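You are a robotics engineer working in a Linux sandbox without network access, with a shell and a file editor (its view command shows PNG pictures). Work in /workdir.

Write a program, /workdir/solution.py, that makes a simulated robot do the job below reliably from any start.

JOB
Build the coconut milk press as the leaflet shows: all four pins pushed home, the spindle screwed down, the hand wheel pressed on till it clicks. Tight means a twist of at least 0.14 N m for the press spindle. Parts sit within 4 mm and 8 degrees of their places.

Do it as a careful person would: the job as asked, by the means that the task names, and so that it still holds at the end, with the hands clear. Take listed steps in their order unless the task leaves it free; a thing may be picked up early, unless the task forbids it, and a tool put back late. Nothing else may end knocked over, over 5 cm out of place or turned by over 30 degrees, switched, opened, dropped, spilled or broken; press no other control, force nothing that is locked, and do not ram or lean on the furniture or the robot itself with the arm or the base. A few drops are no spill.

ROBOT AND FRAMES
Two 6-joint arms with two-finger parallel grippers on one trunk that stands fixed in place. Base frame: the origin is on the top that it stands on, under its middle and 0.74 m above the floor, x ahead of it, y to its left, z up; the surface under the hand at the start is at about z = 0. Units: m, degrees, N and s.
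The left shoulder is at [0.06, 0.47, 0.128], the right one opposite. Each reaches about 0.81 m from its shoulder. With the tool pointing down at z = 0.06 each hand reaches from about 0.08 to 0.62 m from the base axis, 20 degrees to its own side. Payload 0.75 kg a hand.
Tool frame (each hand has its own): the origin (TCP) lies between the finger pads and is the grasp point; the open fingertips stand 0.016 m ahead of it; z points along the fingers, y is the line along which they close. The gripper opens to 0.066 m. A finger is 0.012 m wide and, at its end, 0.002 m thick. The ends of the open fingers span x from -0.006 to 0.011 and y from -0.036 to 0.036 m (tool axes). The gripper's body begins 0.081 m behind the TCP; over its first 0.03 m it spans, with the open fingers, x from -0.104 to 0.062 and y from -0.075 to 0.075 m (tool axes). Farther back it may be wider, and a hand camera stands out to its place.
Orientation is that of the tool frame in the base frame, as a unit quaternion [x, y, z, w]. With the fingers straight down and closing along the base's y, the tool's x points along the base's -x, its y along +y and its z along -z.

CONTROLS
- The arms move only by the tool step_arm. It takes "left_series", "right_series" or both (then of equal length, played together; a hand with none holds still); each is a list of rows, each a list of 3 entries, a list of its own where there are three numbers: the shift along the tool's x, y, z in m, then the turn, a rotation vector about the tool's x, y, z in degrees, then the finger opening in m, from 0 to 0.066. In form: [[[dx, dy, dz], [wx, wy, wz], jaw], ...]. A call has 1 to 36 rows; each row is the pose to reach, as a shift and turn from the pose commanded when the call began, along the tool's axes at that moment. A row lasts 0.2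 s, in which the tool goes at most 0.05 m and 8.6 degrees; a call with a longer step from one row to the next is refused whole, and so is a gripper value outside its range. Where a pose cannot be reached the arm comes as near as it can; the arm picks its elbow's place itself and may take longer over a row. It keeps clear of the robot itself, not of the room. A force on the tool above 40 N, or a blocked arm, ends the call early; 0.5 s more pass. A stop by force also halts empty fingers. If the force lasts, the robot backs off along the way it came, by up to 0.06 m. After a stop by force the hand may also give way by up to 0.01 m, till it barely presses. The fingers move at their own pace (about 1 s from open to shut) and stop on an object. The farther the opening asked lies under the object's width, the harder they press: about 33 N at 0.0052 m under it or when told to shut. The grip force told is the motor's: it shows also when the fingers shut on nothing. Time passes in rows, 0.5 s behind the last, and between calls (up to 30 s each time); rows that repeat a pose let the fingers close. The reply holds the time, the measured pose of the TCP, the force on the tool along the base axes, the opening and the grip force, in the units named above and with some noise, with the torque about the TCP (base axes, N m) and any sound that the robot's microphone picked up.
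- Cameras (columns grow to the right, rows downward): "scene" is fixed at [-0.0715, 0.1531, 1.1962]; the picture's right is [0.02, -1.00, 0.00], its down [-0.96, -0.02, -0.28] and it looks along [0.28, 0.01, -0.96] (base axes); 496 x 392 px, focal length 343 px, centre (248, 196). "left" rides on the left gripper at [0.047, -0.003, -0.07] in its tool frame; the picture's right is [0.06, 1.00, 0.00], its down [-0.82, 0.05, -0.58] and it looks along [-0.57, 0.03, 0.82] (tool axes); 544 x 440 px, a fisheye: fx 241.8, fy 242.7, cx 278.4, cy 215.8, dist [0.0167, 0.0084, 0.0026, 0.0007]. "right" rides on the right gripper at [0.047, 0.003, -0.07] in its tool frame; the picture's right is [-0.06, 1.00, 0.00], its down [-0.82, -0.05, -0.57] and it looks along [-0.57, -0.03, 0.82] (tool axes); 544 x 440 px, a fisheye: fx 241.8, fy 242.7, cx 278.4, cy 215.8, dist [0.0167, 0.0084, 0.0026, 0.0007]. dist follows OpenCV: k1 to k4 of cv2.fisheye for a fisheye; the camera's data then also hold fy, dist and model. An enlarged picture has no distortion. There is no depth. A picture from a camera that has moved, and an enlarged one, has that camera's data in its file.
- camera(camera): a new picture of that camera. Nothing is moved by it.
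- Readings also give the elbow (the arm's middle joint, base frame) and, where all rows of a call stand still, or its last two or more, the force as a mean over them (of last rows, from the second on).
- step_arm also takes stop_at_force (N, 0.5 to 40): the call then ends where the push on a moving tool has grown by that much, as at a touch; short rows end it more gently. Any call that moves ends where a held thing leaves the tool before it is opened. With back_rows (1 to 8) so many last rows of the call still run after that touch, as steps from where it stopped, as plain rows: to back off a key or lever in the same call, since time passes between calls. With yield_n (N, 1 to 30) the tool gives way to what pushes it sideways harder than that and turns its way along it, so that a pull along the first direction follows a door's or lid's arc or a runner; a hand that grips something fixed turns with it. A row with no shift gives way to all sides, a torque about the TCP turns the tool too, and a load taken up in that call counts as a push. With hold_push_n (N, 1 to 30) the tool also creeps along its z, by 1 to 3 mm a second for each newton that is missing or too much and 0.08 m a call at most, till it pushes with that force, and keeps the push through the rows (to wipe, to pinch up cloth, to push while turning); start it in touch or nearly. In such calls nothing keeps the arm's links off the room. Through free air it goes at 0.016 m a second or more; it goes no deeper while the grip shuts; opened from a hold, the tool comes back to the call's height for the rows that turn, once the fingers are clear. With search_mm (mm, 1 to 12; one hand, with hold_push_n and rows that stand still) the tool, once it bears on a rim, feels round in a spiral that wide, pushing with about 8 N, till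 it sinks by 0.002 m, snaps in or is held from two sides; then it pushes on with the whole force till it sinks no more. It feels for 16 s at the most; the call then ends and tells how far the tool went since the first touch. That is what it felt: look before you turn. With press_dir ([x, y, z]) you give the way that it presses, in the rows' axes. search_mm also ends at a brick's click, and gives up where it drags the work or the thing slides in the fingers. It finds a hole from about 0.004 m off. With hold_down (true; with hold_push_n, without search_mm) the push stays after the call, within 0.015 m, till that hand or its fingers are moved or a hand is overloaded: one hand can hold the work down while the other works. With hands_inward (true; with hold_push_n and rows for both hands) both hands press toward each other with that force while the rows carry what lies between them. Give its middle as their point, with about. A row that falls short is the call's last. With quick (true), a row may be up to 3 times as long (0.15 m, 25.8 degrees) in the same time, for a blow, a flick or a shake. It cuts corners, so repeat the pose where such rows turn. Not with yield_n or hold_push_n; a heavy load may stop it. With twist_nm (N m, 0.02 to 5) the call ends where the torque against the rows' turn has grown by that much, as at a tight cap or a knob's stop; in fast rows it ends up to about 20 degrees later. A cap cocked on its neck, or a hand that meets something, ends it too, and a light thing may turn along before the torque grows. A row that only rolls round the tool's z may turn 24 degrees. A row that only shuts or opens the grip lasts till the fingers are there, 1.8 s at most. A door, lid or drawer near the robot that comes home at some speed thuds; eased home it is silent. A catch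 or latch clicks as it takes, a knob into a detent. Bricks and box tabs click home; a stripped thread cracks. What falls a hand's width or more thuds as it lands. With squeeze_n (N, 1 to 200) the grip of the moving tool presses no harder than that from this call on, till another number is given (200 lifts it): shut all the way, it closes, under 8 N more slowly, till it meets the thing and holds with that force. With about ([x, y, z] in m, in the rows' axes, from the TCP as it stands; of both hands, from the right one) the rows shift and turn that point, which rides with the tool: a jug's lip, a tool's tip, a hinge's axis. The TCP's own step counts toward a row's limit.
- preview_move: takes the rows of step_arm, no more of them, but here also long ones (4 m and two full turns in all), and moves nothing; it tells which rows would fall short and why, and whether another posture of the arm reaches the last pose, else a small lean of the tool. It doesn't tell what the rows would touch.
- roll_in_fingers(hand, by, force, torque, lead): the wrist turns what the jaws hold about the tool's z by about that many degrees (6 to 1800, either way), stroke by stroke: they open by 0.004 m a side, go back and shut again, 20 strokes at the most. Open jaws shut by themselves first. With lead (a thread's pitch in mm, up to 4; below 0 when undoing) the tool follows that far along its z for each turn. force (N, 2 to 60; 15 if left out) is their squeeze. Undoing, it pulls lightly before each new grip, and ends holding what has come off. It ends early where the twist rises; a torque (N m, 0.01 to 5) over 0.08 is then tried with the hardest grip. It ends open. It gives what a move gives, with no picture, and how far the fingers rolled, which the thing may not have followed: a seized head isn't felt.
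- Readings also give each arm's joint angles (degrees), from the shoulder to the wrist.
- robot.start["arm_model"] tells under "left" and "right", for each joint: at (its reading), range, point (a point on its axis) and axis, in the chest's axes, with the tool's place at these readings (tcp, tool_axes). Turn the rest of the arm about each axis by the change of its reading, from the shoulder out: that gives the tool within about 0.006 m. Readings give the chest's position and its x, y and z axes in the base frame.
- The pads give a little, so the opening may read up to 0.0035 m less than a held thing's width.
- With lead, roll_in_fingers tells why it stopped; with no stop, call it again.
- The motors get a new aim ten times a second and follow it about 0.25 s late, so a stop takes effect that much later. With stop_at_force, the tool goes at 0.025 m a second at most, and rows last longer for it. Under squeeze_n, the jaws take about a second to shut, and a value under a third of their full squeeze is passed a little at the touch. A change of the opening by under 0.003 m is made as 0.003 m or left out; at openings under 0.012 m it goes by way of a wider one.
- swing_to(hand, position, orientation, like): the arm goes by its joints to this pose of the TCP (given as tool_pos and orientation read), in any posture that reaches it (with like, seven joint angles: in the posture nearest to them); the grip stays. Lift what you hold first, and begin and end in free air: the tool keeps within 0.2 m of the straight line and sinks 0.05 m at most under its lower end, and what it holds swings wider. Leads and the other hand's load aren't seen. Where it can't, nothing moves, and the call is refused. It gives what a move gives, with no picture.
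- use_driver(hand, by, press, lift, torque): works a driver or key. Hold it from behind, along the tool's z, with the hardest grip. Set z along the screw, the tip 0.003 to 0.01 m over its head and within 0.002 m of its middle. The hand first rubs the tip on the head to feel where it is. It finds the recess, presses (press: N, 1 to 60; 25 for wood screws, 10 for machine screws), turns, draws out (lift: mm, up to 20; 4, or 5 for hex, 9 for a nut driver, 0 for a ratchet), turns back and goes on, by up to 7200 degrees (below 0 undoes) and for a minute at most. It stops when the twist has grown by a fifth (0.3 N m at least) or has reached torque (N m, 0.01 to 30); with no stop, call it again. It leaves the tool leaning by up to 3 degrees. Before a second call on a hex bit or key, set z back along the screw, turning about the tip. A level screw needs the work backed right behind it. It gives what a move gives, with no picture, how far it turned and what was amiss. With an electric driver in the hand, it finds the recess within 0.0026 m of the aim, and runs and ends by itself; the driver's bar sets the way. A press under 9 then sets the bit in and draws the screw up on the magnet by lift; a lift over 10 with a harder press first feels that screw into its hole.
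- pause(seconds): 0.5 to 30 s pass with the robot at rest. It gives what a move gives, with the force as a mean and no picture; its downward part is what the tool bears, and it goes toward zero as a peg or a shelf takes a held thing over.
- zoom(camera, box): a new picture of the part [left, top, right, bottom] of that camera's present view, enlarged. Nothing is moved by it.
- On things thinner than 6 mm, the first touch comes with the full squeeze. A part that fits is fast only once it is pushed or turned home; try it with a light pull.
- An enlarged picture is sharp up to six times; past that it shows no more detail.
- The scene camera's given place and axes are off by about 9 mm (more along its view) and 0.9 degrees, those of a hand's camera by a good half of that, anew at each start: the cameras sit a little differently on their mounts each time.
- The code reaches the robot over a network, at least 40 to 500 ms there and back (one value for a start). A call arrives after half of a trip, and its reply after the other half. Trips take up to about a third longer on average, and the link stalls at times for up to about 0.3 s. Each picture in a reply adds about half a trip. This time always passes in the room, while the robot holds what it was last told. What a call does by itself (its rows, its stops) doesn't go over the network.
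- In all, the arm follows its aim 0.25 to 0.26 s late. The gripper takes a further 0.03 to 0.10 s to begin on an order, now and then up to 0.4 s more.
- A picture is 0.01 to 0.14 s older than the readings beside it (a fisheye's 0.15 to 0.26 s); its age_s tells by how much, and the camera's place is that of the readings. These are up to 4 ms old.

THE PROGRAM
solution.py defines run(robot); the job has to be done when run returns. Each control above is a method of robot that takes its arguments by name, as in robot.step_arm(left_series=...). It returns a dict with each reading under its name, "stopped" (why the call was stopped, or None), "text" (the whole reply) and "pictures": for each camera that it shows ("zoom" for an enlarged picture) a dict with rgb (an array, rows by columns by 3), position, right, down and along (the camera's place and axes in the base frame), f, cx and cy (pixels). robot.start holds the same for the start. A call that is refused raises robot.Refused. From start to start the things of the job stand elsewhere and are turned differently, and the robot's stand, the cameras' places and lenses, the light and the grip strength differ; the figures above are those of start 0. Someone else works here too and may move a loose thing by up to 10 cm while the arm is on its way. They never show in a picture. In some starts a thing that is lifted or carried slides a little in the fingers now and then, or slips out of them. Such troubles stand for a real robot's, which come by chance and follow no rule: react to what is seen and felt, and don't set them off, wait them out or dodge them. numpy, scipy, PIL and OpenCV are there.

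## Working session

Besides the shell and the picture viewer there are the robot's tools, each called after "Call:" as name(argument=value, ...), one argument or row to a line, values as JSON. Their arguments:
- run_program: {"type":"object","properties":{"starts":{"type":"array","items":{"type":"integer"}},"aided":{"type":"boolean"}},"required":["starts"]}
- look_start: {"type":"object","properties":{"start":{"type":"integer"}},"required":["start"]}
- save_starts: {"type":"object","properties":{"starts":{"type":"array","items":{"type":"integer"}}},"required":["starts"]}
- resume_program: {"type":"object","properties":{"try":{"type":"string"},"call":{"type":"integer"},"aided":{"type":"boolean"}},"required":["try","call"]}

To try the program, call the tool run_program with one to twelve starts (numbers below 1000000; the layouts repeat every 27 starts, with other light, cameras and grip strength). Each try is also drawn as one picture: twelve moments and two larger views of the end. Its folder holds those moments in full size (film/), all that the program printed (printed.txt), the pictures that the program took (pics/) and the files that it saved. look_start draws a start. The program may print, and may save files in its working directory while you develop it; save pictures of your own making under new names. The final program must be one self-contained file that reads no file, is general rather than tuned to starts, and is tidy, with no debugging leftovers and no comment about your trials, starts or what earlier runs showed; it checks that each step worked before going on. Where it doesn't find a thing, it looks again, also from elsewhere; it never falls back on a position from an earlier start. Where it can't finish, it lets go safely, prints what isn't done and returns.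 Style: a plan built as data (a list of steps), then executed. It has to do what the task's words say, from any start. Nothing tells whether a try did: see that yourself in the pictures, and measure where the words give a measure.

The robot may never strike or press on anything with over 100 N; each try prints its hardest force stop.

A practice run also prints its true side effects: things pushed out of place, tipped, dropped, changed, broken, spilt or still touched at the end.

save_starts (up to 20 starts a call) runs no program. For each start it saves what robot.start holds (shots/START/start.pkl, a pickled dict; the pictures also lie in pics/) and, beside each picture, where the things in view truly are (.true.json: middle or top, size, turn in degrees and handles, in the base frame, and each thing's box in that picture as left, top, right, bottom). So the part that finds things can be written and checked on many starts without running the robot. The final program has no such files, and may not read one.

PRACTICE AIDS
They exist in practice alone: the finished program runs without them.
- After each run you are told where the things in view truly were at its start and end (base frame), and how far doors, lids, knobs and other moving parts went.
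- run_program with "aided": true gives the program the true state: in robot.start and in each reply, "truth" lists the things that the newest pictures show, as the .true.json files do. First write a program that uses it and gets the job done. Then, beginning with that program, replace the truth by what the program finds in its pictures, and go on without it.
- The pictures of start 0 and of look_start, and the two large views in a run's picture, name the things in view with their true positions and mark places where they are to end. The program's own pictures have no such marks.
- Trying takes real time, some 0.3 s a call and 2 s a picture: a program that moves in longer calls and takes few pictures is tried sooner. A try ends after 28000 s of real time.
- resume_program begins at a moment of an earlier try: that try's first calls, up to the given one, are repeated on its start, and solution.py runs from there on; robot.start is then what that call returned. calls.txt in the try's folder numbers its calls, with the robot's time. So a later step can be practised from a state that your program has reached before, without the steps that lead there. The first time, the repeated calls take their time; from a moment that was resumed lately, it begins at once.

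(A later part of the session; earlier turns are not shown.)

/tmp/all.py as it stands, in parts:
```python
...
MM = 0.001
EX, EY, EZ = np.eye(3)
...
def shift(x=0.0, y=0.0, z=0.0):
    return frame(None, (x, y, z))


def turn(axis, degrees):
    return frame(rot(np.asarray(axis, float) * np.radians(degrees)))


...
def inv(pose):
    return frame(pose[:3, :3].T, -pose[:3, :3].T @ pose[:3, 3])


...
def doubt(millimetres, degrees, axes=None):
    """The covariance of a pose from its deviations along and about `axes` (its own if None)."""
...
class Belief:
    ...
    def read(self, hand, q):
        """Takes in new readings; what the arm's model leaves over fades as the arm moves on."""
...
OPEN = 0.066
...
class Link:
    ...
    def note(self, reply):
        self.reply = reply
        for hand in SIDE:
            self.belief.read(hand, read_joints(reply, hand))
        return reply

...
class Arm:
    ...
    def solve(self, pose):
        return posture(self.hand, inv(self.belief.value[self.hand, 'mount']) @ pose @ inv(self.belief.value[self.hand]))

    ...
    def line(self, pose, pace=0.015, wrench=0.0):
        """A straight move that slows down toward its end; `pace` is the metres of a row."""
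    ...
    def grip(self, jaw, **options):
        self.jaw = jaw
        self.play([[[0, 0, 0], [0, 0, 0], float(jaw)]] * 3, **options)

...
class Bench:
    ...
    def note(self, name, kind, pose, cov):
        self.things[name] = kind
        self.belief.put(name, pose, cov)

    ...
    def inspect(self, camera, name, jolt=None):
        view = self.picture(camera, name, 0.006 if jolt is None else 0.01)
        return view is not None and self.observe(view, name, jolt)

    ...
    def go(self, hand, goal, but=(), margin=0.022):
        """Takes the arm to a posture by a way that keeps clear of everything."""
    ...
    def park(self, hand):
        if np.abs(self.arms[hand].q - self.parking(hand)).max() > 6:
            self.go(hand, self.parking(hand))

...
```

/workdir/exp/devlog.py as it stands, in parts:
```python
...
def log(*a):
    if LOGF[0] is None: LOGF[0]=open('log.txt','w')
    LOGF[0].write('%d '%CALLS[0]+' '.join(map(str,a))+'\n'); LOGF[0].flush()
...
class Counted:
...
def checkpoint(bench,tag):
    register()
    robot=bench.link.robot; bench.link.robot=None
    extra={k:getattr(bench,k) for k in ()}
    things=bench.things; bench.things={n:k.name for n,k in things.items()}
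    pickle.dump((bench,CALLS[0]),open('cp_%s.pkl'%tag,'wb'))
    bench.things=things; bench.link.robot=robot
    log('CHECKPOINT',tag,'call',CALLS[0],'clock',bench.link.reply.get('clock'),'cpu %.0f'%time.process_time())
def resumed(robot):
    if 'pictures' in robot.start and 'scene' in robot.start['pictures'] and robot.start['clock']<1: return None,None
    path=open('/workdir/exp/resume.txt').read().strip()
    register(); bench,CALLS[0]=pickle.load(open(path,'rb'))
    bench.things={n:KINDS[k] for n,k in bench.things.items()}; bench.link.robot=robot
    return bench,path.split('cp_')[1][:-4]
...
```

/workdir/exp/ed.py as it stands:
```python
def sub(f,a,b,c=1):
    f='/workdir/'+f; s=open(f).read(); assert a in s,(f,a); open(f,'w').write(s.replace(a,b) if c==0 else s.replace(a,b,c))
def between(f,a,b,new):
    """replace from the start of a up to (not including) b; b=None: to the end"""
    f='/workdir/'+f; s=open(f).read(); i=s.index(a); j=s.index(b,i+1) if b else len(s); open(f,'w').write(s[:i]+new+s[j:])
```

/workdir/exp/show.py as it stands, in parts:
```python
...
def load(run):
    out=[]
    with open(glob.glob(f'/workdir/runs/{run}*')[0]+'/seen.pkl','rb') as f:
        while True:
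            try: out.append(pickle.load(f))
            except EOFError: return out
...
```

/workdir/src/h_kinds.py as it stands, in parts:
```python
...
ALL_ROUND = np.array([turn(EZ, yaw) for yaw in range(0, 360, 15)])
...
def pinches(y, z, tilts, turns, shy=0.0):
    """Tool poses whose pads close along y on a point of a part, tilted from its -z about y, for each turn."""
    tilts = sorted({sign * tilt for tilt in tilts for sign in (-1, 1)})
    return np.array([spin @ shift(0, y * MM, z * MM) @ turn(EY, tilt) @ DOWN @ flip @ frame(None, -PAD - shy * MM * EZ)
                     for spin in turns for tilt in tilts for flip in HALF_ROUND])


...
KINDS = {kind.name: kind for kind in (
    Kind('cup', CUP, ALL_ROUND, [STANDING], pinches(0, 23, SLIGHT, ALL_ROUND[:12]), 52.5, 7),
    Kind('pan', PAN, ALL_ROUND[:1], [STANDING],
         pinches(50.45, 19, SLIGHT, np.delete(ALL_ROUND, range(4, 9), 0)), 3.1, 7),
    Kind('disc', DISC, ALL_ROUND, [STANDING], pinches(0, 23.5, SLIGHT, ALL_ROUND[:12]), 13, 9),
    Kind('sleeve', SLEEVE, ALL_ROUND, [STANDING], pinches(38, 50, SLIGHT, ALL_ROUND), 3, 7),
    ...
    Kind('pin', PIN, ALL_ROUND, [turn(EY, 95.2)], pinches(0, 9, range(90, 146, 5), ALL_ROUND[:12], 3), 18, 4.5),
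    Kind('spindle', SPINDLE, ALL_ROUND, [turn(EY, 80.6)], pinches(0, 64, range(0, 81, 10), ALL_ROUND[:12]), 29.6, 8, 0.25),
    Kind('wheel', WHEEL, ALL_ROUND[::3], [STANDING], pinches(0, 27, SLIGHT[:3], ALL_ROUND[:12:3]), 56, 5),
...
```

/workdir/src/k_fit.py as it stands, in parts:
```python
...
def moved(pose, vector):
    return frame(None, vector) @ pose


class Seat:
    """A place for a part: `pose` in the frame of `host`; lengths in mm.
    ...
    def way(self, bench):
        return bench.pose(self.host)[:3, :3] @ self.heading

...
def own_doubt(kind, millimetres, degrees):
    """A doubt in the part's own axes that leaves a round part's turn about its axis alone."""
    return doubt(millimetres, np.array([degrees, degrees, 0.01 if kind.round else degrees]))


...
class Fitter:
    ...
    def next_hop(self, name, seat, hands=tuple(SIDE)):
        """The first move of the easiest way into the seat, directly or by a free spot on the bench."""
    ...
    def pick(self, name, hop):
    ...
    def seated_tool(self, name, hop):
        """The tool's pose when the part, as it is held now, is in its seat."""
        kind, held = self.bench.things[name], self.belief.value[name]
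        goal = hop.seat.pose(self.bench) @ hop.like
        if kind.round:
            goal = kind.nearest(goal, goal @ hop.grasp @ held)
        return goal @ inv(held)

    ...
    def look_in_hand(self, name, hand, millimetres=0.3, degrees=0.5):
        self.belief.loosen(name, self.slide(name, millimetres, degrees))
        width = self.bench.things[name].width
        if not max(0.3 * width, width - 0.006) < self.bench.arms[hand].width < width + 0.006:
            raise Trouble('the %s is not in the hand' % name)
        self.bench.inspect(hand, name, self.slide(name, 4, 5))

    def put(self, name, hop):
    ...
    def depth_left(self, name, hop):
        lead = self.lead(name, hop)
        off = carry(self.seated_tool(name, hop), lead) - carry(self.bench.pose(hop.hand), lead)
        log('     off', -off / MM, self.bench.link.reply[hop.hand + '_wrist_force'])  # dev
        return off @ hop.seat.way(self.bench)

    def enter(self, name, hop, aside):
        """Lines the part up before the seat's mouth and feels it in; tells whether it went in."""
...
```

```bash
cd /workdir; cat src/j_bench.py src/k_fit.py
```

```text
# ---------------------------------------------------------------- the bench and what is on it

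MATCH_NOISE = doubt(0.15, 0.05)


def tool_turned(yaw, tilt=0.0, roll=0.0):
    return turn(EZ, yaw) @ turn(EY, -tilt) @ DOWN @ turn(EZ, roll)


class Bench:
    """Knows where the things and the arms are, looks at them, and moves the arms between them."""

    def __init__(self, robot):
        self.belief = Belief()
        for hand in SIDE:
            self.belief.doubt_arm(hand)
        self.link = Link(robot, self.belief)
        self.arms = {hand: Arm(self.link, hand) for hand in SIDE}
        self.eyes = Eyes(self.link)
        self.things, self.clutter, self.floor = {}, None, 0.0
        self.pose = self.belief.pose

    def note(self, name, kind, pose, cov):
        self.things[name] = kind
        self.belief.put(name, pose, cov)

    def forget(self, name):
        self.things.pop(name, None)

    def held(self, hand):
        return [name for name in self.things if self.belief.parent[name] == hand]

    def corners(self, name):
        return carry(self.pose(name), self.things[name].shape.corners)

    def bodies(self, but=()):
        return [(kind.shape, self.pose(name)) for name, kind in self.things.items() if name not in but]

    def arm_bodies(self, hand, width):
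        frames = self.pose((hand, 'mount')) @ chain(hand, self.belief.wrist(hand)[0])
        return [(jaws(width), self.pose(hand)), (PALM, frames[6]), (FOREARM, frames[2]), (UPPER_ARM, frames[1])]

    def robot_bodies(self, view):
        bodies = [(TRUNK, np.eye(4))] + [(FOOT, frame(None, shoulder(hand) * (1, 1, 0))) for hand in SIDE]
        for hand in SIDE:
            bodies += self.arm_bodies(hand, view.widths[hand])[:1 if hand == view.camera else 4]
        return bodies

    def obstacles(self, hand, but=(), other_arm=True):
        bodies = self.bodies(list(but) + self.held(hand)) + [(TRUNK, np.eye(4))]
        if other_arm:
            bodies += self.arm_bodies(OTHER[hand], OPEN)
        bodies += [(FOOT, frame(None, shoulder(h) * (1, 1, 0) - 0.02 * EZ)) for h in SIDE]
        return Obstacles(bodies, self.clutter, self.floor, self.pose((hand, 'mount')))

    def balls(self, hand):
        """The hand and what it holds."""
        held = [np.c_[carry(self.belief.value[name], self.things[name].skin[:, :3]), self.things[name].skin[:, 3]]
                for name in self.held(hand)]
        return np.vstack([hand_balls(max(self.arms[hand].jaw, self.arms[hand].width))] + held)

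    # ---- looking

    def observe(self, view, name, jolt=None):
        """Matches a thing in a picture and takes that in; `jolt` is the covariance of a move that it may have made."""
        camera = view.camera, 'camera'
        if name in SIDE:
            shape, others, hidden, least = jaws(view.widths[name]), [], ROBOT, 0.5
        else:
            shape, least = self.things[name].shape, self.things[name].least
            others, hidden = self.bodies([name]) + self.robot_bodies(view), FINGER
        prior = self.belief.spread(name, camera) + MATCH_NOISE
        found, jolted = match(view, self.pose(camera), shape, self.pose(name), prior, others, hidden), False
        if jolt is not None:
            other = match(view, self.pose(camera), shape, self.pose(name), prior + jolt, others, hidden)
            if other.quality > found.quality + 0.04 or found.surprise > 4.5:
                found, jolted = other, True
        good = found.quality >= least and found.surprise < 6.5
        seen(self, view, name, shape, others, hidden, found, good, jolted)  # dev
        if good:
            self.belief.loosen(name, jolt if jolted else 0)
            self.belief.take(name, camera, found, MATCH_NOISE)
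        return good

    def picture(self, camera, name, margin=0.006):
        spread = self.belief.spread(name, (camera, 'camera'))
        return self.eyes.look(camera, self.corners(name), margin + 2.5 * np.sqrt(np.trace(spread[:3, :3])))

    def inspect(self, camera, name, jolt=None):
        view = self.picture(camera, name, 0.006 if jolt is None else 0.01)
        return view is not None and self.observe(view, name, jolt)

    # ---- going about

    def go(self, hand, goal, but=(), margin=0.022):
        """Takes the arm to a posture by a way that keeps clear of everything."""
        arm = self.arms[hand]
        if not arm.sure:
            arm.swing(arm.q)
        way = find_way(hand, arm.q, goal, self.obstacles(hand, but), self.balls(hand), margin)
        if way is None:
            raise Trouble('the %s arm finds no clear way' % hand)
        log('go', hand, len(way), goal.round())  # dev
        arm.travel(way)

    def parking(self, hand):
        yaw = -90 * SIDE[hand]
        return posture(hand, frame(None, shoulder(hand) * (1, 1, 0)) @ turn(EZ, yaw) @ shift(0.24, 0, 0.3) @ DOWN)

    def park(self, hand):
        if np.abs(self.arms[hand].q - self.parking(hand)).max() > 6:
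            self.go(hand, self.parking(hand))

    def viewpoints(self, hand, point, nearest, farthest, count=1500):
        """Postures with room round them from which the hand's camera sees the point clear of the fingers."""
        yaw = heading(point - shoulder(hand))
        turns = (hinge(True, yaw + DICE.uniform(-60, 60, count)) @ hinge(False, -DICE.uniform(-15, 60, count)) @ DOWN
                 @ hinge(True, DICE.normal(0, 70, count)))
        cameras = turns @ self.belief.value[hand, 'camera']
        sight = unit(cameras[:, :3, 2] - DICE.uniform(0.25, 0.5, (count, 1)) * cameras[:, :3, 1])
        turns[:, :3, 3] = point - DICE.uniform(nearest, farthest, (count, 1)) * sight - cameras[:, :3, 3]
        cost = awkwardness(hand, turns, self.obstacles(hand, other_arm=False), self.balls(hand), 0.025)
        keep = np.isfinite(cost) & (sight[:, 2] < -0.5)
        return self.arms[hand].solve(turns[keep]), cost[keep]

    # ---- learning the arms' and cameras' errors

    def calibrate(self):
        """Each hand looks at its fingers and, from several postures, at the base."""
        views = [(self.picture('scene', 'base'), 'base')]
        self.observe(*views[0])
        for hand in SIDE:
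            tips = carry(self.pose(hand), [(0, y, z) for y in (-0.045, 0.045) for z in (-0.015, 0.02)])
            views.append((self.eyes.look(hand, tips, 0.01), hand))
            self.observe(*views[-1])
            postures, cost = self.viewpoints(hand, carry(self.pose('base'), BASE.middle), 0.27, 0.42)
            postures = postures[np.argsort(cost)[:max(len(cost) * 2 // 3, 12)]]
            used, good = [], 0
            while good < 6:
                if len(used) >= min(len(postures), 12):
                    raise Trouble('the %s hand does not see the base well' % hand)
                apart = np.linalg.norm((postures[:, None] - np.array(used + [postures[0]])) * (2, 2, 2, 1, 1, 0.5), axis=2)
                used.append(postures[apart.min(1).argmax()])
                self.go(hand, used[-1])
                view = self.picture(hand, 'base')
                if view is not None and self.observe(view, 'base'):
                    views.append((view, 'base'))
                    good += 1
            self.park(hand)
        for hand in SIDE:
            self.belief.doubt_arm(hand)
        for camera in self.eyes.given:
            self.eyes.doubt_camera(camera)
        base = self.pose('base')
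        self.belief.put('base', shift(*base[:2, 3]) @ turn(EZ, heading(base[:3, 0])), FIXED_DOUBT)
        for view, name in views:
            for hand in SIDE:
                self.belief.read(hand, view.readings[hand])
            self.observe(view, name)
        self.link.note(self.link.reply)


FIXED_DOUBT = doubt(np.array([20, 20, 0.3]), np.array([0.03, 0.03, 2]))


# ---------------------------------------------------------------- taking a part and putting it in its place

SEARCH = [(0, 0), (0, 0), (0.8, 0), (-0.4, 0.7), (-0.4, -0.7), (-1.2, 0), (0.6, 1), (0.6, -1)]


def moved(pose, vector):
    return frame(None, vector) @ pose


class Seat:
    """A place for a part: `pose` in the frame of `host`; lengths in mm.

    The hand takes the part `depth` far in along `way`, with `play` to either side and its point `lead` first.
    The last `press` of the way to its place are pushed with the fingertips.
    """

    def __init__(self, host, pose, depth, play, way=-EZ, lead=0.0, press=0.0, force=4.0):
        self.host, self.offset, self.heading, self.force = host, pose, np.array(way), force
        self.depth, self.play, self.lead, self.press = depth * MM, play * MM, lead * MM, press * MM

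    def way(self, bench):
        return bench.pose(self.host)[:3, :3] @ self.heading

    def home(self, bench):
        return bench.pose(self.host) @ self.offset

    def pose(self, bench):
        return moved(self.home(bench), -self.press * self.way(bench))


class Hop:
    def __init__(self, hand, grasp, seat, like, cost):
        self.hand, self.grasp, self.seat, self.like, self.cost = hand, grasp, seat, like, cost


def own_doubt(kind, millimetres, degrees):
    """A doubt in the part's own axes that leaves a round part's turn about its axis alone."""
    return doubt(millimetres, np.array([degrees, degrees, 0.01 if kind.round else degrees]))


def standoffs(kind, grasps):
    """How far behind each grasp the hand has to be to be clear of the part."""
    backs = np.array([0.035, 0.05, 0.065, 0.08, 0.1])
    poses = grasps[:, None] @ np.array([shift(z=-back) for back in backs])
    room = Obstacles([(kind.shape, np.eye(4))], floor=-1.0).room(poses, hand_balls(kind.jaw))
    return backs[np.minimum((room < 0.012).sum(1), len(backs) - 1)]


class Fitter:
    def __init__(self, bench):
        self.bench, self.belief = bench, bench.belief

    # ---- choosing grasps

    def grasp_costs(self, hand, name, poses, grasps, rise):
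        """The cost of each grasp (columns) of the part at each of the poses (rows)."""
        kind = self.bench.things[name]
        obstacles, balls = self.bench.obstacles(hand, [name], False), hand_balls(kind.jaw)
        tools = poses[:, None] @ grasps
        cost = awkwardness(hand, tools, obstacles, balls)
        i, j = np.nonzero(np.isfinite(cost))
        if len(i):
            behind = tools[i, j].copy()
            behind[:, :3, 3] -= behind[:, :3, 2] * standoffs(kind, grasps)[j, None]
            for there in (behind, (behind + tools[i, j]) / 2, frame(None, rise) @ tools[i, j]):
                cost[i, j] += 0.2 * awkwardness(hand, there, obstacles, balls)
        return cost

    def free_spots(self, name):
        """Resting poses of the part on free parts of the bench."""
        kind, obstacles = self.bench.things[name], self.bench.obstacles('left', [name], False)
        obstacles.floor = -1.0
        rest = min(kind.rests, key=lambda rest: abs(abs(rest[2, 2]) - abs(self.bench.pose(name)[2, 2])))
        yaws = [0] if kind.round and abs(rest[2, 2]) > 0.9 else range(0, 360, 45)
        poses = np.array([shift(x, y) @ turn(EZ, yaw) @ rest for x in np.arange(0.1, 0.5, 0.03)
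                          for y in np.arange(-0.25, 0.6, 0.03) for yaw in yaws])
        room = obstacles.room(poses, kind.skin)
        poses = poses[room > 0.015]
        middle = np.abs(poses[:, 1, 3] - (self.bench.pose(name)[1, 3] + 0.1) / 4) + 0.5 * np.abs(poses[:, 0, 3] - 0.25)
        return poses[np.argsort(middle + DICE.uniform(0, 0.15, len(poses)))[:90]]

    def next_hop(self, name, seat, hands=tuple(SIDE)):
        """The first move of the easiest way into the seat, directly or by a free spot on the bench."""
        kind, bench = self.bench.things[name], self.bench
        likes = seat.pose(bench) @ kind.turns
        starts, ends, hops, spin = {}, {}, [], kind.levelling(bench.pose(name))
        for hand in SIDE:
            starts[hand] = self.grasp_costs(hand, name, (bench.pose(name) @ spin)[None], kind.grasps, self.way_out(name))[0]
            into = self.grasp_costs(hand, name, likes[:1] if kind.round else likes, kind.grasps,
                                    -seat.way(bench) * (seat.depth + 0.025))
            if kind.round:
                into = np.array([into[0, kind.turned[k]] for k in range(len(likes))])
            ends[hand] = 1.5 * into + (0 if hand in hands else np.inf)
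            total = starts[hand] + ends[hand]
            like, grasp = np.unravel_index(total.argmin(), total.shape)
            hops.append(Hop(hand, spin @ kind.grasps[grasp], seat, kind.turns[like] @ inv(spin), total[like, grasp]))
        if min(hop.cost for hop in hops) > 5.0:
            spots = self.free_spots(name)
            onward = np.full(len(spots), np.inf)
            for hand in SIDE:
                best = ends[hand].min(0)
                useful = [i for i in np.argsort(best)[:120] if np.isfinite(best[i])]
                if useful and len(spots):
                    costs = self.grasp_costs(hand, name, spots, kind.grasps[useful], 0.04 * EZ) + best[useful]
                    onward = np.minimum(onward, costs.min(1))
            for hand in SIDE:
                useful = [i for i in np.argsort(starts[hand])[:80] if np.isfinite(starts[hand][i])]
                if useful and len(spots):
                    total = (self.grasp_costs(hand, name, spots, kind.grasps[useful], 0.04 * EZ) + starts[hand][useful]
                             + onward[:, None] + 3.0)
                    spot, grasp = np.unravel_index(total.argmin(), total.shape)
                    hops.append(Hop(hand, spin @ kind.grasps[useful[grasp]], Seat(None, spots[spot], 3, 4), inv(spin), total[spot, grasp]))
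        hop = min(hops, key=lambda hop: hop.cost)
        log('hops', name, [(h.hand[0], h.seat.host, round(float(h.cost), 1)) for h in hops], 'tilt %.0f' % angle(hop.grasp[:3, 2], -EZ))  # dev
        if not np.isfinite(hop.cost):
            raise Trouble('no grasp brings the %s to its place' % name)
        return hop

    def way_out(self, name):
        return 0.045 * EZ

    # ---- taking

    def pick(self, name, hop):
        bench, hand = self.bench, hop.hand
        arm, kind = bench.arms[hand], bench.things[name]
        back = shift(z=-standoffs(kind, hop.grasp[None])[0])
        bench.park(OTHER[hand])
        arm.jaw = OPEN
        bench.go(hand, arm.solve(bench.pose(name) @ hop.grasp @ back))
        if not bench.inspect(hand, name):
            raise Trouble('the %s is not where it was' % name)
        arm.jaw = kind.jaw
        arm.line(bench.pose(name) @ hop.grasp @ back)
        arm.line(bench.pose(name) @ hop.grasp @ shift(z=-0.024))
        bench.inspect(hand, name)
        grasp = bench.pose(name) @ hop.grasp
        arm.settle(grasp @ shift(z=-0.022), PAD, 1.0 * MM, 3)
        arm.line(grasp, 0.008)
        arm.settle(grasp, PAD, 0.8 * MM, 3)
        log('at grasp', six(inv(grasp) @ arm.pose))  # dev
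        arm.grip(0.0)
        log('gripped', arm.width, bench.link.reply[hand + '_grasp_force'])  # dev
        self.belief.hang(name, hand)
        arm.line(moved(arm.pose, self.way_out(name)), 0.01)
        self.look_in_hand(name, hand, 1.2, 2.5)
        log('in hand', six(hop.grasp @ self.belief.value[name]), arm.width, 'origin', self.belief.value[name][:3, 3] / MM, 'axis', self.belief.value[name][:3, 2] * 100)  # dev

    # ---- putting

    def seated_tool(self, name, hop):
        """The tool's pose when the part, as it is held now, is in its seat."""
        kind, held = self.bench.things[name], self.belief.value[name]
        goal = hop.seat.pose(self.bench) @ hop.like
        if kind.round:
            goal = kind.nearest(goal, goal @ hop.grasp @ held)
        return goal @ inv(held)

    def slide(self, name, millimetres, degrees):
        """The covariance of a held part's shift between the pads and its turn about them."""
        link = adjoint(inv(self.belief.value[name]) @ frame(None, PAD))
        link[5] *= not self.bench.things[name].round
        return link @ doubt(millimetres * np.array([1, 0.6, 1]), degrees) @ link.T

    def look_in_hand(self, name, hand, millimetres=0.3, degrees=0.5):
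        self.belief.loosen(name, self.slide(name, millimetres, degrees))
        width = self.bench.things[name].width
        if not max(0.3 * width, width - 0.006) < self.bench.arms[hand].width < width + 0.006:
            raise Trouble('the %s is not in the hand' % name)
        self.bench.inspect(hand, name, self.slide(name, 4, 5))

    def put(self, name, hop):
        bench, hand, seat = self.bench, hop.hand, hop.seat
        arm, kind, way = bench.arms[hand], bench.things[name], seat.way(bench)
        bench.go(hand, arm.solve(moved(self.seated_tool(name, hop), -way * (seat.depth + 0.025))))
        self.look_in_hand(name, hand)
        if seat.host:
            bench.inspect(hand, seat.host)
        across = np.linalg.svd(way[None])[2][1:]
        for aside in SEARCH:
            if self.enter(name, hop, seat.play * np.array(aside) @ across) and self.lower(name, hop):
                return self.let_go(name, hand)
        raise Trouble('the %s does not go in' % name)

    def lead(self, name, hop):
        """The point of the part that enters first, in the tool frame."""
        return carry(self.belief.value[name], inv(hop.like)[:3] @ np.r_[0, 0, hop.seat.lead, 1])

    def depth_left(self, name, hop):
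        lead = self.lead(name, hop)
        off = carry(self.seated_tool(name, hop), lead) - carry(self.bench.pose(hop.hand), lead)
        log('     off', -off / MM, self.bench.link.reply[hop.hand + '_wrist_force'])  # dev
        return off @ hop.seat.way(self.bench)

    def enter(self, name, hop, aside):
        """Lines the part up before the seat's mouth and feels it in; tells whether it went in."""
        arm, seat, way = self.bench.arms[hop.hand], hop.seat, hop.seat.way(self.bench)
        arm.line(moved(self.seated_tool(name, hop), -way * (seat.depth + 0.007)), 0.008)
        self.look_in_hand(name, hop.hand, 0.2, 0.3)
        if seat.host:
            self.bench.inspect(hop.hand, seat.host)
        mouth, lead = moved(self.seated_tool(name, hop), aside - way * seat.depth), self.lead(name, hop)
        n = arm.settle(moved(mouth, -way * 0.002), lead, max(0.3 * seat.play, 0.45 * MM))
        log('hover', n, aside / MM)  # dev
        self.depth_left(name, hop)  # dev
        for _ in range(4):
            arm.nudge(moved(mouth, way * min(0.004, seat.depth)), lead)
            if self.depth_left(name, hop) < seat.depth - min(0.003, seat.depth - 0.002):
                self.look_in_hand(name, hop.hand, 0.3, 1.0)
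                return self.depth_left(name, hop) < seat.depth - min(0.0025, seat.depth - 0.002)
        return False

    def lower(self, name, hop):
        """Takes the part the rest of the way; tells whether it got there."""
        arm, seat, way = self.bench.arms[hop.hand], hop.seat, hop.seat.way(self.bench)
        left, stuck = self.depth_left(name, hop), 0
        while left > MM and stuck < (4 if left > 0.002 else 1):
            step = min(0.012, left + 0.001)
            goal = moved(self.seated_tool(name, hop), -way * (left - step))
            if stuck > 1:
                arm.stir(moved(goal, -way * step), way, 0.6 * stuck * MM, seat.force)
            else:
                arm.line(goal, 0.004, np.r_[way * stuck * seat.force / 2, 0, 0, 0])
            before, left = left, self.depth_left(name, hop)
            stuck = stuck + 1 if before - left < 0.3 * step else 0
        return left < 0.0025

    def let_go(self, name, hand):
        arm, kind = self.bench.arms[hand], self.bench.things[name]
        arm.relax()
        back = standoffs(kind, inv(self.belief.value[name])[None])[0]
        self.belief.hang(name, None)
        self.belief.loosen(name, own_doubt(kind, 1.0, 1.5))
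        arm.grip(kind.jaw)
        arm.line(arm.pose @ shift(z=-back), 0.012)

    def fit(self, name, seat, hands=tuple(SIDE)):
        """Brings the part into the seat."""
        for attempt in range(3):
            hop = self.next_hop(name, seat, hands)
            self.pick(name, hop)
            self.put(name, hop)
            self.bench.arms[hop.hand].grip(OPEN)
            self.bench.inspect(hop.hand, name, own_doubt(self.bench.things[name], 3, 5))
            log('placed', name, six(inv(hop.seat.pose(self.bench) @ hop.like) @ self.bench.pose(name)))  # dev
            if hop.seat is seat:
                return

    # ---- pressing

    def pusher(self, name, start, end, way):
        """The hand, its turn and the point of its shut fingertips that push best from start to end."""
        count, best = 1500, (np.inf, None, None, None)
        turns = (hinge(True, DICE.uniform(-110, 110, count)) @ hinge(False, -DICE.uniform(0, 80, count)) @ DOWN
                 @ hinge(True, DICE.uniform(-180, 180, count)))
        ahead = way @ turns[:, :3, :3]
        turns, ahead = turns[ahead[:, 2] > 0.5], ahead[ahead[:, 2] > 0.5]
        tips = np.c_[np.clip(25 * ahead[:, 0], -5, 7), np.zeros(len(ahead)), np.full(len(ahead), 17)] * MM
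        turns[:, :3, 3] = -np.einsum('nij,nj->ni', turns[:, :3, :3], tips)
        for hand in SIDE:
            obstacles = self.bench.obstacles(hand, [name], False)
            cost = 3 * (1 - ahead[:, 2]) + 4 * ahead[:, 1] ** 2
            for point, share in ((start - 0.025 * way, 0.3), (start, 0.3), (end, 0.5)):
                cost = cost + share * awkwardness(hand, moved(turns, point), obstacles, hand_balls(0.0), 3 * MM)
            i = cost.argmin()
            best = min(best, (cost[i], hand, turns[i], tips[i]), key=lambda option: option[0])
        if best[1] is None:
            raise Trouble('no hand reaches the %s to press it' % name)
        log('pusher', best[0], best[1], way @ best[2][:3, :3])  # dev
        return best[1:]

    def press(self, name, seat, face):
        """Pushes a part home by a point on it."""
        bench, way = self.bench, seat.way(self.bench)
        hand, turned, tip = self.pusher(name, carry(bench.pose(name), face), carry(seat.home(bench), face), way)
        arm = bench.arms[hand]
        bench.park(OTHER[hand])
        arm.jaw = 0.0
        bench.go(hand, arm.solve(moved(turned, carry(bench.pose(name), face) - 0.025 * way)))
        bench.inspect(hand, seat.host)
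        bench.inspect(hand, name)
        start, end = carry(bench.pose(name), face), carry(seat.home(bench), face)
        arm.line(moved(turned, start - 0.004 * way), 0.008)
        arm.settle(moved(turned, start - 0.003 * way), tip, 0.8 * MM, 3)
        force, left = 0.0, (end - carry(arm.pose, tip)) @ way
        while force <= 30:
            step = np.clip(left, 0.001, 0.008)
            arm.line(moved(turned, end - way * (left - step)), 0.004, np.r_[way * force, np.cross(turned[:3, :3] @ tip, way * force)])
            before, left = left, (end - carry(arm.pose, tip)) @ way
            log('  press', force, (carry(arm.pose, tip) - end) / MM, bench.link.reply[hand + '_wrist_force'])  # dev
            force += 5 * (before - left < 0.5 * step or left < 0.001)
        arm.line(moved(turned, end - 0.02 * way), 0.008)
        self.belief.put(name, self.bench.things[name].nearest(seat.home(bench), bench.pose(name)), bench.belief.spread(seat.host) * 0 + own_doubt(bench.things[name], 3, 2))
        bench.inspect(hand, seat.host)
        bench.inspect(hand, name, own_doubt(bench.things[name], np.array([1, 1, 12]), 2))
        log('pressed', name, (bench.pose(name)[:3, 3] - seat.home(bench)[:3, 3]) / MM)  # dev
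```

```bash
cd /workdir; cat exp/r1.py exp/devlog.py exp/dev.py exp/show.py mk.sh lg.sh; tail -5 runs/018_start1/calls.txt; ls runs/018_start1 | head -30
```

```text
def seat_at(x, y, z): return shift(x*MM,y*MM,z*MM)
FLOOR_Z=46.3+6.8
STEPS=[('cup',Seat('base',seat_at(CUP_X,0,PLATE),5.3,1.4)),
 ('pan',Seat('base',seat_at(0,0,46.3),5,1.4)),
 ('disc',Seat('base',seat_at(0,0,FLOOR_Z),15.2,2)),
 ('sleeve',Seat('disc',seat_at(0,0,5),6,2)),
 ('plunger',Seat('sleeve',seat_at(0,0,6),52,1.5)),
 ('upright0',Seat('base',seat_at(0,-POST_Y,16.1),30,1.8)),
 ('upright1',Seat('base',seat_at(0,POST_Y,16.1),30,1.8)),
 ('beam',Seat('base',seat_at(0,0,158.1),30,1.8))]
STEPS+=[('pin%d'%k,Seat('base',seat_at(-45,y,z)@turn(EY,90),24,1.8,EX,76.5,32.5,8)) for k,(y,z) in enumerate([(-90,31.2),(90,31.2),(-90,173.1),(90,173.1)])]
def run(robot):
    robot=Counted(robot)
    bench,tag=resumed(robot)
    if bench is None:
        bench=Bench(robot); bench.floor=0.19
        for hand in SIDE: bench.park(hand)
        for y in (70,160):
            for x in (70,170,270): robot.zoom(camera='scene',box=[x,y,x+165,y+130])
        robot.camera(camera='scene'); truth=robot.truth
        H=[t for t in robot.start['truth']+truth if t['name']=='steel spindle']
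        dy=H[0]['centre'][1]+0.545 if H else 0
        bench.note('base',KINDS['base'],shift(0.39,0.083+dy,0),FIXED_DOUBT)
        bench.calibrate(); bench.floor=0.0
        log('base',six(bench.pose('base')))
        n={}
        for k,P in true_poses(truth):
            name=k+str(n.get(k,0)) if k in('upright','pin') else k; n[k]=n.get(k,0)+1
            bench.note(name,KINDS[k],P,doubt(np.array([6,6,0.3]),np.array([0.1,0.1,3]),inv(P)))
        if 'holder' not in n: bench.note('holder',KINDS['holder'],shift(0.42,0.355+dy),FIXED_DOUBT)
        for name in list(bench.things): bench.inspect('scene',name)
        checkpoint(bench,'cal'); tag='cal'
    fitter=Fitter(bench)
    if 'rest' not in bench.things:
        mid=sum(bench.pose('pin%d'%k)[:3,3] for k in range(4))/4
        bench.note('rest',KINDS['rest'],shift(mid[0],mid[1])@turn(EZ,heading(bench.pose('pin0')[:3,2])),doubt(np.array([3,3,0.3]),np.array([.1,.1,2])))
        bench.inspect('scene','rest')
    names=['cal']+[n for n,_ in STEPS]
    for name,seat in STEPS[names.index(tag):]:
        fitter.fit(name,seat); truth_vs(bench,name)
        if seat.press:
            checkpoint(bench,name+'in'); fitter.press(name,seat,np.zeros(3)); truth_vs(bench,name)
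        checkpoint(bench,name)


import pickle, os, time
np.set_printoptions(suppress=True,linewidth=170,precision=1)
def six(M): return np.r_[M[:3,3]*1000,np.degrees(rotvec(M))].round(1)
LOGF=[None]; CALLS=[0]; SEEN=[]
def log(*a):
    if LOGF[0] is None: LOGF[0]=open('log.txt','w')
    LOGF[0].write('%d '%CALLS[0]+' '.join(map(str,a))+'\n'); LOGF[0].flush()
def seen(bench,view,name,shape,others,hidden,m,good,jolted):
    cam=bench.pose((view.camera,'camera')); k=len(SEEN); SEEN.append(0)
    log('   see#%d'%k,view.camera,name,'q%.2f w%d s%.1f'%(m.quality,m.weight,m.surprise),six(inv(bench.pose(name))@m.pose),('' if good else 'BAD')+('JOLT' if jolted else ''))
    with open('seen.pkl','ab') as f:
        pickle.dump(dict(k=k,name=name,camera=view.camera,jpg=cv2.imencode('.jpg',view.rgb,[1,96])[1],f=view.focal,c=view.centre,cam=cam,prior=bench.pose(name),cov=bench.belief.spread(name,(view.camera,'camera')),found=m.pose,q=m.quality,widths=view.widths,
            things={n:(kd.name,bench.pose(n)) for n,kd in bench.things.items()},tools={h:bench.pose(h) for h in SIDE},joints={h:bench.belief.wrist(h)[0] for h in SIDE}),f)
class Counted:
    def __init__(s,robot): s.r=robot; s.start=robot.start; s.Refused=robot.Refused; s.truth=None
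    def __getattr__(s,n):
        def f(**k):
            CALLS[0]+=1; r=getattr(s.r,n)(**k)
            if r.get('truth'): s.truth=r['truth']
            snd=[l for l in r.get('text','').split('\n') if any(w in l for w in('sound','heard','click','thud','crack'))]
            if snd: log('SOUND',snd)
            return r
        return f
TRUE={'steel cup':('cup',0),'spouted drip pan':('pan',90),'drain disc':('disc',0),'perforated sleeve':('sleeve',0),'wooden plunger':('plunger',0),'pine upright':('upright',-90),'cross beam':('beam',90),'cross pin':('pin',90),'press spindle':('spindle',90),'hand wheel':('wheel',30),'upright holder':('holder',90),'pin rest':('rest',90)}
def true_poses(things):
    out=[]
    for t in things:
        if t['name'] not in TRUE: continue
        k,dy=TRUE[t['name']]; K=KINDS[k]; P=shift(*t['centre'][:2])@turn(EZ,t['yaw']+dy)
        if k=='pin': P=P@shift(-0.038,0,0.014)@turn(EY,90)
        elif k=='upright' and t['tilt']>45: P=P@turn(EZ,90)@K.rests[1 if t['foot_top_z'][1]<0.028 else 2]
        else: P=P@K.rests[0]
        out.append((k,P))
    return out
def register():
    import sys,types
    m=sys.modules['devmod']=types.ModuleType('devmod')
    for n,c in list(globals().items()):
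        if isinstance(c,type) and c.__module__ in (__name__,'devmod'): c.__module__='devmod'; setattr(m,n,c)
def checkpoint(bench,tag):
    register()
    robot=bench.link.robot; bench.link.robot=None
    extra={k:getattr(bench,k) for k in ()}
    things=bench.things; bench.things={n:k.name for n,k in things.items()}
    pickle.dump((bench,CALLS[0]),open('cp_%s.pkl'%tag,'wb'))
    bench.things=things; bench.link.robot=robot
    log('CHECKPOINT',tag,'call',CALLS[0],'clock',bench.link.reply.get('clock'),'cpu %.0f'%time.process_time())
def resumed(robot):
    if 'pictures' in robot.start and 'scene' in robot.start['pictures'] and robot.start['clock']<1: return None,None
    path=open('/workdir/exp/resume.txt').read().strip()
    register(); bench,CALLS[0]=pickle.load(open(path,'rb'))
    bench.things={n:KINDS[k] for n,k in bench.things.items()}; bench.link.robot=robot
    return bench,path.split('cp_')[1][:-4]
def truth_vs(bench,name):
    T=[P for k,P in true_poses(bench.link.robot.truth or []) if k==bench.things[name].name]
    raw=[t for t in bench.link.robot.truth or [] if TRUE.get(t['name'],(0,))[0]==bench.things[name].name]
    if raw:
        t=min(raw,key=lambda t:norm(np.array(t['centre'])-carry(bench.pose(name),bench.things[name].shape.middle)))
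        log('TRUTH',name,t['centre'],t['yaw'],t['tilt'],t['foot_top_z'],'belief',(carry(bench.pose(name),bench.things[name].shape.middle)*1000).round(1))
import os
os.environ.setdefault('OMP_NUM_THREADS','1'); os.environ.setdefault('OPENBLAS_NUM_THREADS','1')
import glob,sys,pickle,time,json
sys.path.insert(0,'/workdir')
import mont
exec(compile(''.join(open(f).read() for f in sorted(glob.glob('/workdir/src/[a-y]_*.py'))),'/tmp/all.py','exec'))
open('/tmp/all.py','w').write(''.join(open(f).read() for f in sorted(glob.glob('/workdir/src/[a-y]_*.py'))))
np.set_printoptions(suppress=True,linewidth=170,precision=2)
def campose(p):
    U,_,V=np.linalg.svd(np.array([p['right'],p['down'],p['along']]).T); return frame(U@V,p['position'])
def mkview(p): return View(p['rgb'],p['f'],np.array([p['cx'],p['cy']])-0.5,'cam')
def rpose(r,h): return frame(Rotation.from_quat(r[h+'_orientation']).as_matrix(),r[h+'_tool_pos'])
def draw(view,camera,shape,pose,others=(),im=None,col=(0,0,255),hidden=FINGER):
    if im is None: im=view.rgb[:,:,::-1].copy()
    o=Outline(view,camera,shape,pose,others,3.0,hidden)
    for a in o.pixels: cv2.circle(im,tuple(np.round(a*16).astype(int)),10,col,-1,cv2.LINE_AA,4)
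    return im
def six(M): return np.r_[M[:3,3]*1000,np.degrees(rotvec(M))]
exec(open('/workdir/exp/dev.py').read())
def load(run):
    out=[]
    with open(glob.glob(f'/workdir/runs/{run}*')[0]+'/seen.pkl','rb') as f:
        while True:
            try: out.append(pickle.load(f))
            except EOFError: return out
def scene_of(e):
    v=View(cv2.imdecode(e['jpg'],1),e['f'],e['c'],e['camera'])
    others=[(KINDS[k].shape,P) for n,(k,P) in e['things'].items() if n!=e['name']]+[(jaws(e['widths'][h]),e['tools'][h]) for h in SIDE if h!=e['name']]
    shape=jaws(e['widths'][e['name']]) if e['name'] in SIDE else KINDS[e['things'][e['name']][0]].shape
    return v,shape,others
if __name__=='__main__':
    S=load(sys.argv[1]); ims=[]; ks=[int(k) for k in sys.argv[3:]]
    for k in ks:
        e=S[k]; v,shape,others=scene_of(e); hid=ROBOT if e['name'] in SIDE else FINGER
        im=draw(v,e['cam'],shape,e['prior'],others,col=(255,200,0),hidden=hid) if gap(e['prior'],e['found'])[0]>0.002 else None
        ims.append(draw(v,e['cam'],shape,e['found'],others,im,hidden=hid))
    mont.mont(ims,min(len(ims),3 if len(ims)<7 else 4),scale=float(sys.argv[2]),labels=['%d %s %.2f'%(k,S[k]['name'],S[k]['q']) for k in ks])
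#!/bin/bash
cd /workdir; cat src/[a-y]_*.py exp/devlog.py exp/$1.py > solution.py; python3 -m py_compile solution.py
#!/bin/bash
# lg.sh RUN [from-pattern]
sed -n "/${2:-CHECKPOINT cal}/,\$p" /workdir/runs/$1*/log.txt | sed -E 's/np.float64\(([^)]*)\)/\1/g; s/ +/ /g; s/\[ /[/g' | cut -c1-170
570 1109.7 s step_arm
571 1111.2 s step_arm
572 1113.4 s step_arm
573 1113.7 s zoom
574 1114.3 s zoom
calls.txt
cp_beam.pkl
cp_pin0.pkl
cp_pin0in.pkl
cp_pin1.pkl
cp_pin1in.pkl
cp_pin2.pkl
cp_pin2in.pkl
cp_pin3.pkl
cp_pin3in.pkl
cp_upright1.pkl
film
film.png
log.txt
pics
printed.txt
seen.pkl
solution.py
```

```bash
cd /workdir; cat runs/018_start1/printed.txt | head; python3 - <<'E'
import json,glob
for f in sorted(glob.glob('shots/1/pics/*scene*.true.json')):
    d=json.load(open(f))
    for t in (d if isinstance(d,list) else d.get('things',d)):
        if any(w in t['name'] for w in('spindle','wheel','beam','base')): print(t)
E
./lg.sh 018 'CHECKPOINT pin3in' | tail -32
```

```text
{'name': 'cross beam', 'centre': [0.349, 0.251, 0.016], 'size': [0.23, 0.05, 0.032], 'yaw': -1.0, 'tilt': 0, 'foot_top_z': [0.0, 0.032], 'box': [178, 123, 264, 173]}
{'name': 'press spindle', 'centre': [0.591, 0.291, 0.013], 'size': [0.03, 0.03, 0.086], 'yaw': -23.0, 'tilt': 81, 'foot_top_z': [-0.011, 0.036], 'box': [283, 100, 300, 118]}
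{'name': 'hand wheel', 'centre': [0.149, 0.342, 0.015], 'size': [0.056, 0.056, 0.03], 'yaw': -87.0, 'tilt': 0, 'foot_top_z': [0.0, 0.03], 'box': [128, 141, 149, 159]}
{'name': 'steel spindle', 'centre': [0.385, -0.545, 0.085], 'size': [0.024, 0.024, 0.146], 'yaw': -90.0, 'tilt': 0, 'foot_top_z': [0.012, 0.158]}
555 CHECKPOINT pin3in call 555 clock 1082.5 cpu 13
555 pusher 2.190902259511577 left [-0.9 0. 0.5]
555 go left 3 [71. -5. 111. -33. 68. 79.]
557 see#76 left base q0.69 w580 s1.6 [-0.2 0.3 0.2 0.1 0.1 -0. ] 
558 see#77 left pin3 q0.30 w23 s0.8 [-0.4 -0.2 -0. -0. -0.1 0. ] BAD
561 press 0.0 [-28.6 0. -0.8] [-1.5, -0.7, -0.9]
562 press 0.0 [-21.7 -0.2 -0.2] [-1.3, 1.0, 0.8]
563 press 0.0 [-13.9 -0.8 -0.7] [-2.8, 6.2, -4.1]
564 press 0.0 [-7.1 0.3 -0.3] [-2.7, 5.0, -4.6]
565 press 0.0 [-0.7 0.1 -0.6] [-3.1, 4.3, -4.6]
566 press 5.0 [4.2 2.3 0.5] [-1.2, 2.0, -1.4]
567 press 10.0 [8.2 2.2 0. ] [-7.2, 4.4, -1.8]
568 press 15.0 [8.7 0.8 -0.2] [-15.7, 0.5, 0.2]
569 press 20.0 [9. 0.2 0.3] [-20.1, 0.0, 0.3]
570 press 25.0 [9.3 -0.6 0.5] [-25.5, 1.4, -0.7]
571 press 30.0 [9.5 -0.5 0.6] [-30.4, 1.1, 0.4]
573 see#78 left base q0.66 w683 s1.2 [0.1 0.2 0.2 -0. -0. -0.1] 
574 see#79 left pin3 q0.43 w17 s0.6 [0.5 0.3 0.4 -0.1 1. -0. ] 
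574 pressed pin3 [0.4 0.3 -0.5]
574 TRUTH pin3 [0.389, 0.175, 0.172] -90.0 90 [0.162, 0.183] belief [387.8 174.8 172.1]
574 CHECKPOINT pin3 call 574 clock 1113.4 cpu 14
```

```bash
cd /workdir; python3 - <<'E'
exec(open('/workdir/exp/ed.py').read())
sub('exp/devlog.py',"            if snd: log('SOUND',snd)\n","            if snd: log('SOUND',snd)\n            open('texts.txt','a').write('#%d %s\\n%s\\n'%(CALLS[0],n,r.get('text','')))\n")
sub('src/h_kinds.py',"pinches(0, 64, range(0, 81, 10), ALL_ROUND[:12])","pinches(0, 64, range(0, 91, 10), ALL_ROUND[:12])")
E
cat > exp/r3.py <<'E'


def seat_at(x, y, z): return shift(x*MM,y*MM,z*MM)
def run(robot):
    robot=Counted(robot)
    bench,tag=resumed(robot)
    fitter=Fitter(bench); name='spindle'
    P=shift(0.591,0.291)@turn(EZ,-149.5)@KINDS[name].rests[0]
    bench.note(name,KINDS[name],P,doubt(np.array([6,6,0.3]),np.array([0.1,0.1,8]),inv(P)))
    bench.park('left')
    bench.inspect('scene',name); bench.inspect('scene','beam',doubt(3,2))
    seat=Seat('beam',seat_at(0,0,31.9-5),5,1.5)
    for attempt in range(3):
        hop=fitter.next_hop(name,seat)
        fitter.pick(name,hop)
        if hop.seat is seat: break
        fitter.put(name,hop)
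        bench.arms[hop.hand].grip(OPEN)
        bench.inspect(hop.hand, name, own_doubt(bench.things[name], 3, 5))
    hand=hop.hand; arm=bench.arms[hand]; way=seat.way(bench)
    bench.go(hand, arm.solve(moved(fitter.seated_tool(name, hop), -way * (seat.depth + 0.025))))
    fitter.look_in_hand(name, hand); bench.inspect(hand, seat.host)
    log('enter',fitter.enter(name,hop,np.zeros(3)))
    bench.hop=hop
    checkpoint(bench,'entered')
    for k in range(6):
        left=fitter.depth_left(name,hop)
        arm.line(moved(fitter.seated_tool(name,hop),-way*(left-0.004)),0.004,np.r_[way*k,0,0,0])
    fitter.depth_left(name,hop)
    fitter.look_in_hand(name, hand); bench.inspect(hand, seat.host)
    fitter.depth_left(name,hop)
    log('q',arm.q)
    checkpoint(bench,'down')
E
./mk.sh r3; echo /workdir/runs/018_start1/cp_pin3.pkl > exp/resume.txt
```

```text
(no output)
```

Call:
resume_program(
  try="018_start1",
  call=574,
  aided=true,
)

```text
start 1: the program ran to its end; ended at 1194 s after 39 calls; force stops 0; side effects: mp spindle is still touched; picture: runs/019_start1/film.png
truly, at the start (base frame, m): steel cup middle [0.317, -0.297, 0.017], turned 131.0 degrees; spouted drip pan middle [0.429, -0.122, 0.011], turned -93.0 degrees; drain disc middle [0.453, -0.27, 0.015], turned -27.0 degrees; perforated sleeve middle [0.243, -0.152, 0.029], turned -3.0 degrees; wooden plunger middle [0.442, 0.534, 0.035], turned -132.0 degrees; pine upright middle [0.513, 0.145, 0.086], turned -172.0 degrees; pine upright middle [0.297, 0.467, 0.086], turned -169.0 degrees; cross beam middle [0.349, 0.251, 0.016], turned -1.0 degrees; cross pin middle [0.264, 0.418, 0.014], turned -88.0 degrees; cross pin middle [0.265, 0.382, 0.014], turned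 -88.0 degrees; cross pin middle [0.267, 0.346, 0.014], turned -88.0 degrees; cross pin middle [0.268, 0.31, 0.014], turned -88.0 degrees; press spindle middle [0.591, 0.291, 0.013], turned -23.0 degrees; hand wheel middle [0.149, 0.342, 0.015], turned -87.0 degrees; steel spindle middle [0.385, -0.545, 0.085], turned -90.0 degrees; brass back plate middle [0.435, -0.395, 0.02], turned 0.0 degrees
truly, at the end (base frame, m): steel cup middle [0.302, 0.084, 0.027], turned 180.0 degrees; spouted drip pan middle [0.38, 0.085, 0.057], turned -90.0 degrees; drain disc middle [0.396, 0.084, 0.068], turned -40.0 degrees; perforated sleeve middle [0.396, 0.083, 0.087], turned 36.0 degrees; wooden plunger middle [0.397, 0.082, 0.099], turned 178.0 degrees; pine upright middle [0.396, -0.007, 0.102], turned 90.0 degrees; pine upright middle [0.396, 0.173, 0.102], turned 90.0 degrees; cross beam middle [0.397, 0.082, 0.175], turned -90.0 degrees; cross pin middle [0.388, -0.005, 0.031], turned -90.0 degrees; cross pin middle [0.388, 0.175, 0.031], turned -90.0 degrees; cross pin middle [0.389, -0.009, 0.173], turned -90.0 degrees; cross pin middle [0.389, 0.171, 0.173], turned -89.0 degrees; press spindle middle [0.397, 0.082, 0.19], turned 108.0 degrees; hand wheel middle [0.149, 0.342, 0.015], turned -87.0 degrees; toothed fin middle [0.253, -0.678, 0.032], turned 180.0 degrees; upright holder middle [0.42, 0.355, 0.014], turned -90.0 degrees
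truly, parts that move: brown mailer right inner wall turns from 90 (shut) to 0 (open) degrees: 0 at the start, 0 to 0 on the way, 0 at the end; brown mailer right wall top turns from 90 (shut) to 0 (open) degrees: 0 at the start, 0 to 0 on the way, 0 at the end; brown mailer right lid wing turns from 90 (shut) to 0 (open) degrees: 0 at the start, 0 to 0 on the way, 0 at the end; brown mailer right back ear turns from 90 (shut) to 0 (open) degrees: 0 at the start, 0 to 0 on the way, 0 at the end
```

```bash
cd /workdir; cat runs/019_start1/log.txt | sed -E 's/np.float64\(([^)]*)\)/\1/g; s/ +/ /g; s/\[ /[/g' | cut -c1-170; tail -32 runs/019_start1/texts.txt | cut -c1-200; tail -2 runs/019_start1/calls.txt
```

```text
574 go left 3 [-90. -21. 97. -0. 104. -0.]
577 see#0 scene spindle q0.42 w149 s0.7 [-0. 1.4 0.4 0.7 0.1 -0.1] 
578 see#1 scene beam q0.89 w433 s1.6 [-0.1 -0.2 -0.2 0.1 -0.4 -0.1] 
578 hops spindle [('l', 'beam', 5.5), ('r', 'beam', inf), ('l', None, 9.9)] tilt 50
578 go left 2 [33. 31. 85. -34. 54. -99.]
581 see#2 left spindle q0.43 w174 s1.4 [-0.5 0.4 -0.5 0.1 0. 0. ] 
584 see#3 left spindle q0.38 w174 s1.2 [-0.1 0.1 -0.3 -0. 0. 0. ] 
589 at grasp [0.4 0.4 -0.2 -0.2 -0.1 -0. ]
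590 gripped 0.029 32.8
592 see#4 left spindle q0.48 w137 s1.7 [0.2 -1. 0.6 -1.9 0.2 -0. ] 
592 in hand [0.5 -2.3 0.5 -2.1 0.4 -0.3] 0.029 origin [48.3 -2.3 50.2] axis [-77. 3.7 -63.7]
592 go left 4 [46. -2. 96. 15. 38. -23.]
594 see#5 left spindle q0.39 w151 s0.7 [-0.1 -0. -0. -0.1 -0.2 -0. ] 
595 see#6 left beam q0.80 w322 s2.0 [0.7 -0.5 0.2 -0.1 0.1 -0. ] 
597 see#7 left spindle q0.41 w151 s0.6 [-0.1 0. -0. 0. -0.1 -0. ] 
598 see#8 left beam q0.76 w310 s0.8 [-0.2 -0.1 0.2 -0. 0. -0. ] 
602 hover 4 [0. 0. 0.]
602 off [0.1 -0.1 6.7] [0.0, -0.5, -2.8]
603 off [0.2 -0.6 2.2] [2.7, -3.1, 0.8]
604 off [-1.4 0.2 -2.5] [-1.1, 1.0, -1.0]
605 see#9 left spindle q0.53 w116 s1.2 [-7.8 -0.4 0.2 0.6 5.2 -0. ] JOLT
605 off [-4.6 6.4 -2.6] [-1.1, 1.0, -1.0]
605 enter True
605 CHECKPOINT entered call 605 clock 1181.2 cpu 4
605 off [-4.6 6.4 -2.6] [-1.1, 1.0, -1.0]
606 off [1.1 0. -5.1] [3.0, -3.2, -0.1]
607 off [-1.3 0. -9.5] [-0.2, 0.2, -2.1]
608 off [-1.6 0.1 -15.5] [4.3, -1.7, 1.5]
609 off [-2.2 -0.6 -23.4] [0.6, -0.9, 1.4]
610 off [-2.9 0.7 -33.3] [-0.7, 0.6, -0.7]
611 off [-1.7 -0.7 -38.3] [-0.7, 2.0, 4.5]
612 see#10 left spindle q0.57 w79 s1.2 [0.1 0.2 0. 0.3 0.3 -0. ] 
613 see#11 left beam q0.52 w234 s4.8 [1.9 -0.2 0.5 -0.1 0.1 0. ] 
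613 off [-1.9 -1.1 -39. ] [-0.7, 2.0, 4.5]
613 q [45.1 0.3 109. 36. 20. -44.2]
613 CHECKPOINT down call 613 clock 1192.9 cpu 4
right_width: 0.0
right_grasp_force: 23.9
right_joint angles: [-90.2, -21.7, 0.0, 97.4, -0.1, 101.2, 1.4]
right_elbow: [0.0601, -0.4141, 0.4289]
left joints allow a turn about the tool's z of: [140.0, -210.0]
chest position: [0.0001, -0.0001, 0.128]
chest axes: [[1.0, 0.0, 0.0], [0.0, 1.0, 0.0], [0.0, 0.0, 1.0]]
#611 step_arm
clock: 1192.9
left_tool_pos: [0.3885, 0.0852, 0.2154]
left_orientation: [0.423, 0.774, -0.226, 0.412]
left_wrist_force: [-0.7, 2.0, 4.5]
left_wrist_torque: [0.05, 0.25, -0.07]
left_width: 0.0288
left_grasp_force: 33.4
left_joint angles: [45.7, 0.1, 0.0, 109.6, 33.7, 17.5, -39.0]
left_elbow: [0.1019, 0.427, 0.4279]
right_tool_pos: [0.0587, -0.716, 0.3038]
right_orientation: [0.717, 0.697, -0.02, 0.02]
right_wrist_force: [-0.2, 0.0, 0.2]
right_wrist_torque: [-0.02, -0.01, -0.04]
right_width: 0.0
right_grasp_force: 23.9
right_joint angles: [-90.2, -21.7, 0.0, 97.4, -0.1, 101.2, 1.4]
right_elbow: [0.0601, -0.4141, 0.4289]
left joints allow a turn about the tool's z of: [130.0, -210.0]
chest position: [0.0001, -0.0001, 0.128]
chest axes: [[1.0, 0.0, 0.0001], [0.0, 1.0, 0.0], [-0.0001, 0.0, 1.0]]
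#612 zoom
1.73 times; it has an f, cx and cy of its own
#613 zoom
0.88 times; it has an f, cx and cy of its own
612 1193.2 s zoom
613 1193.8 s zoom
```

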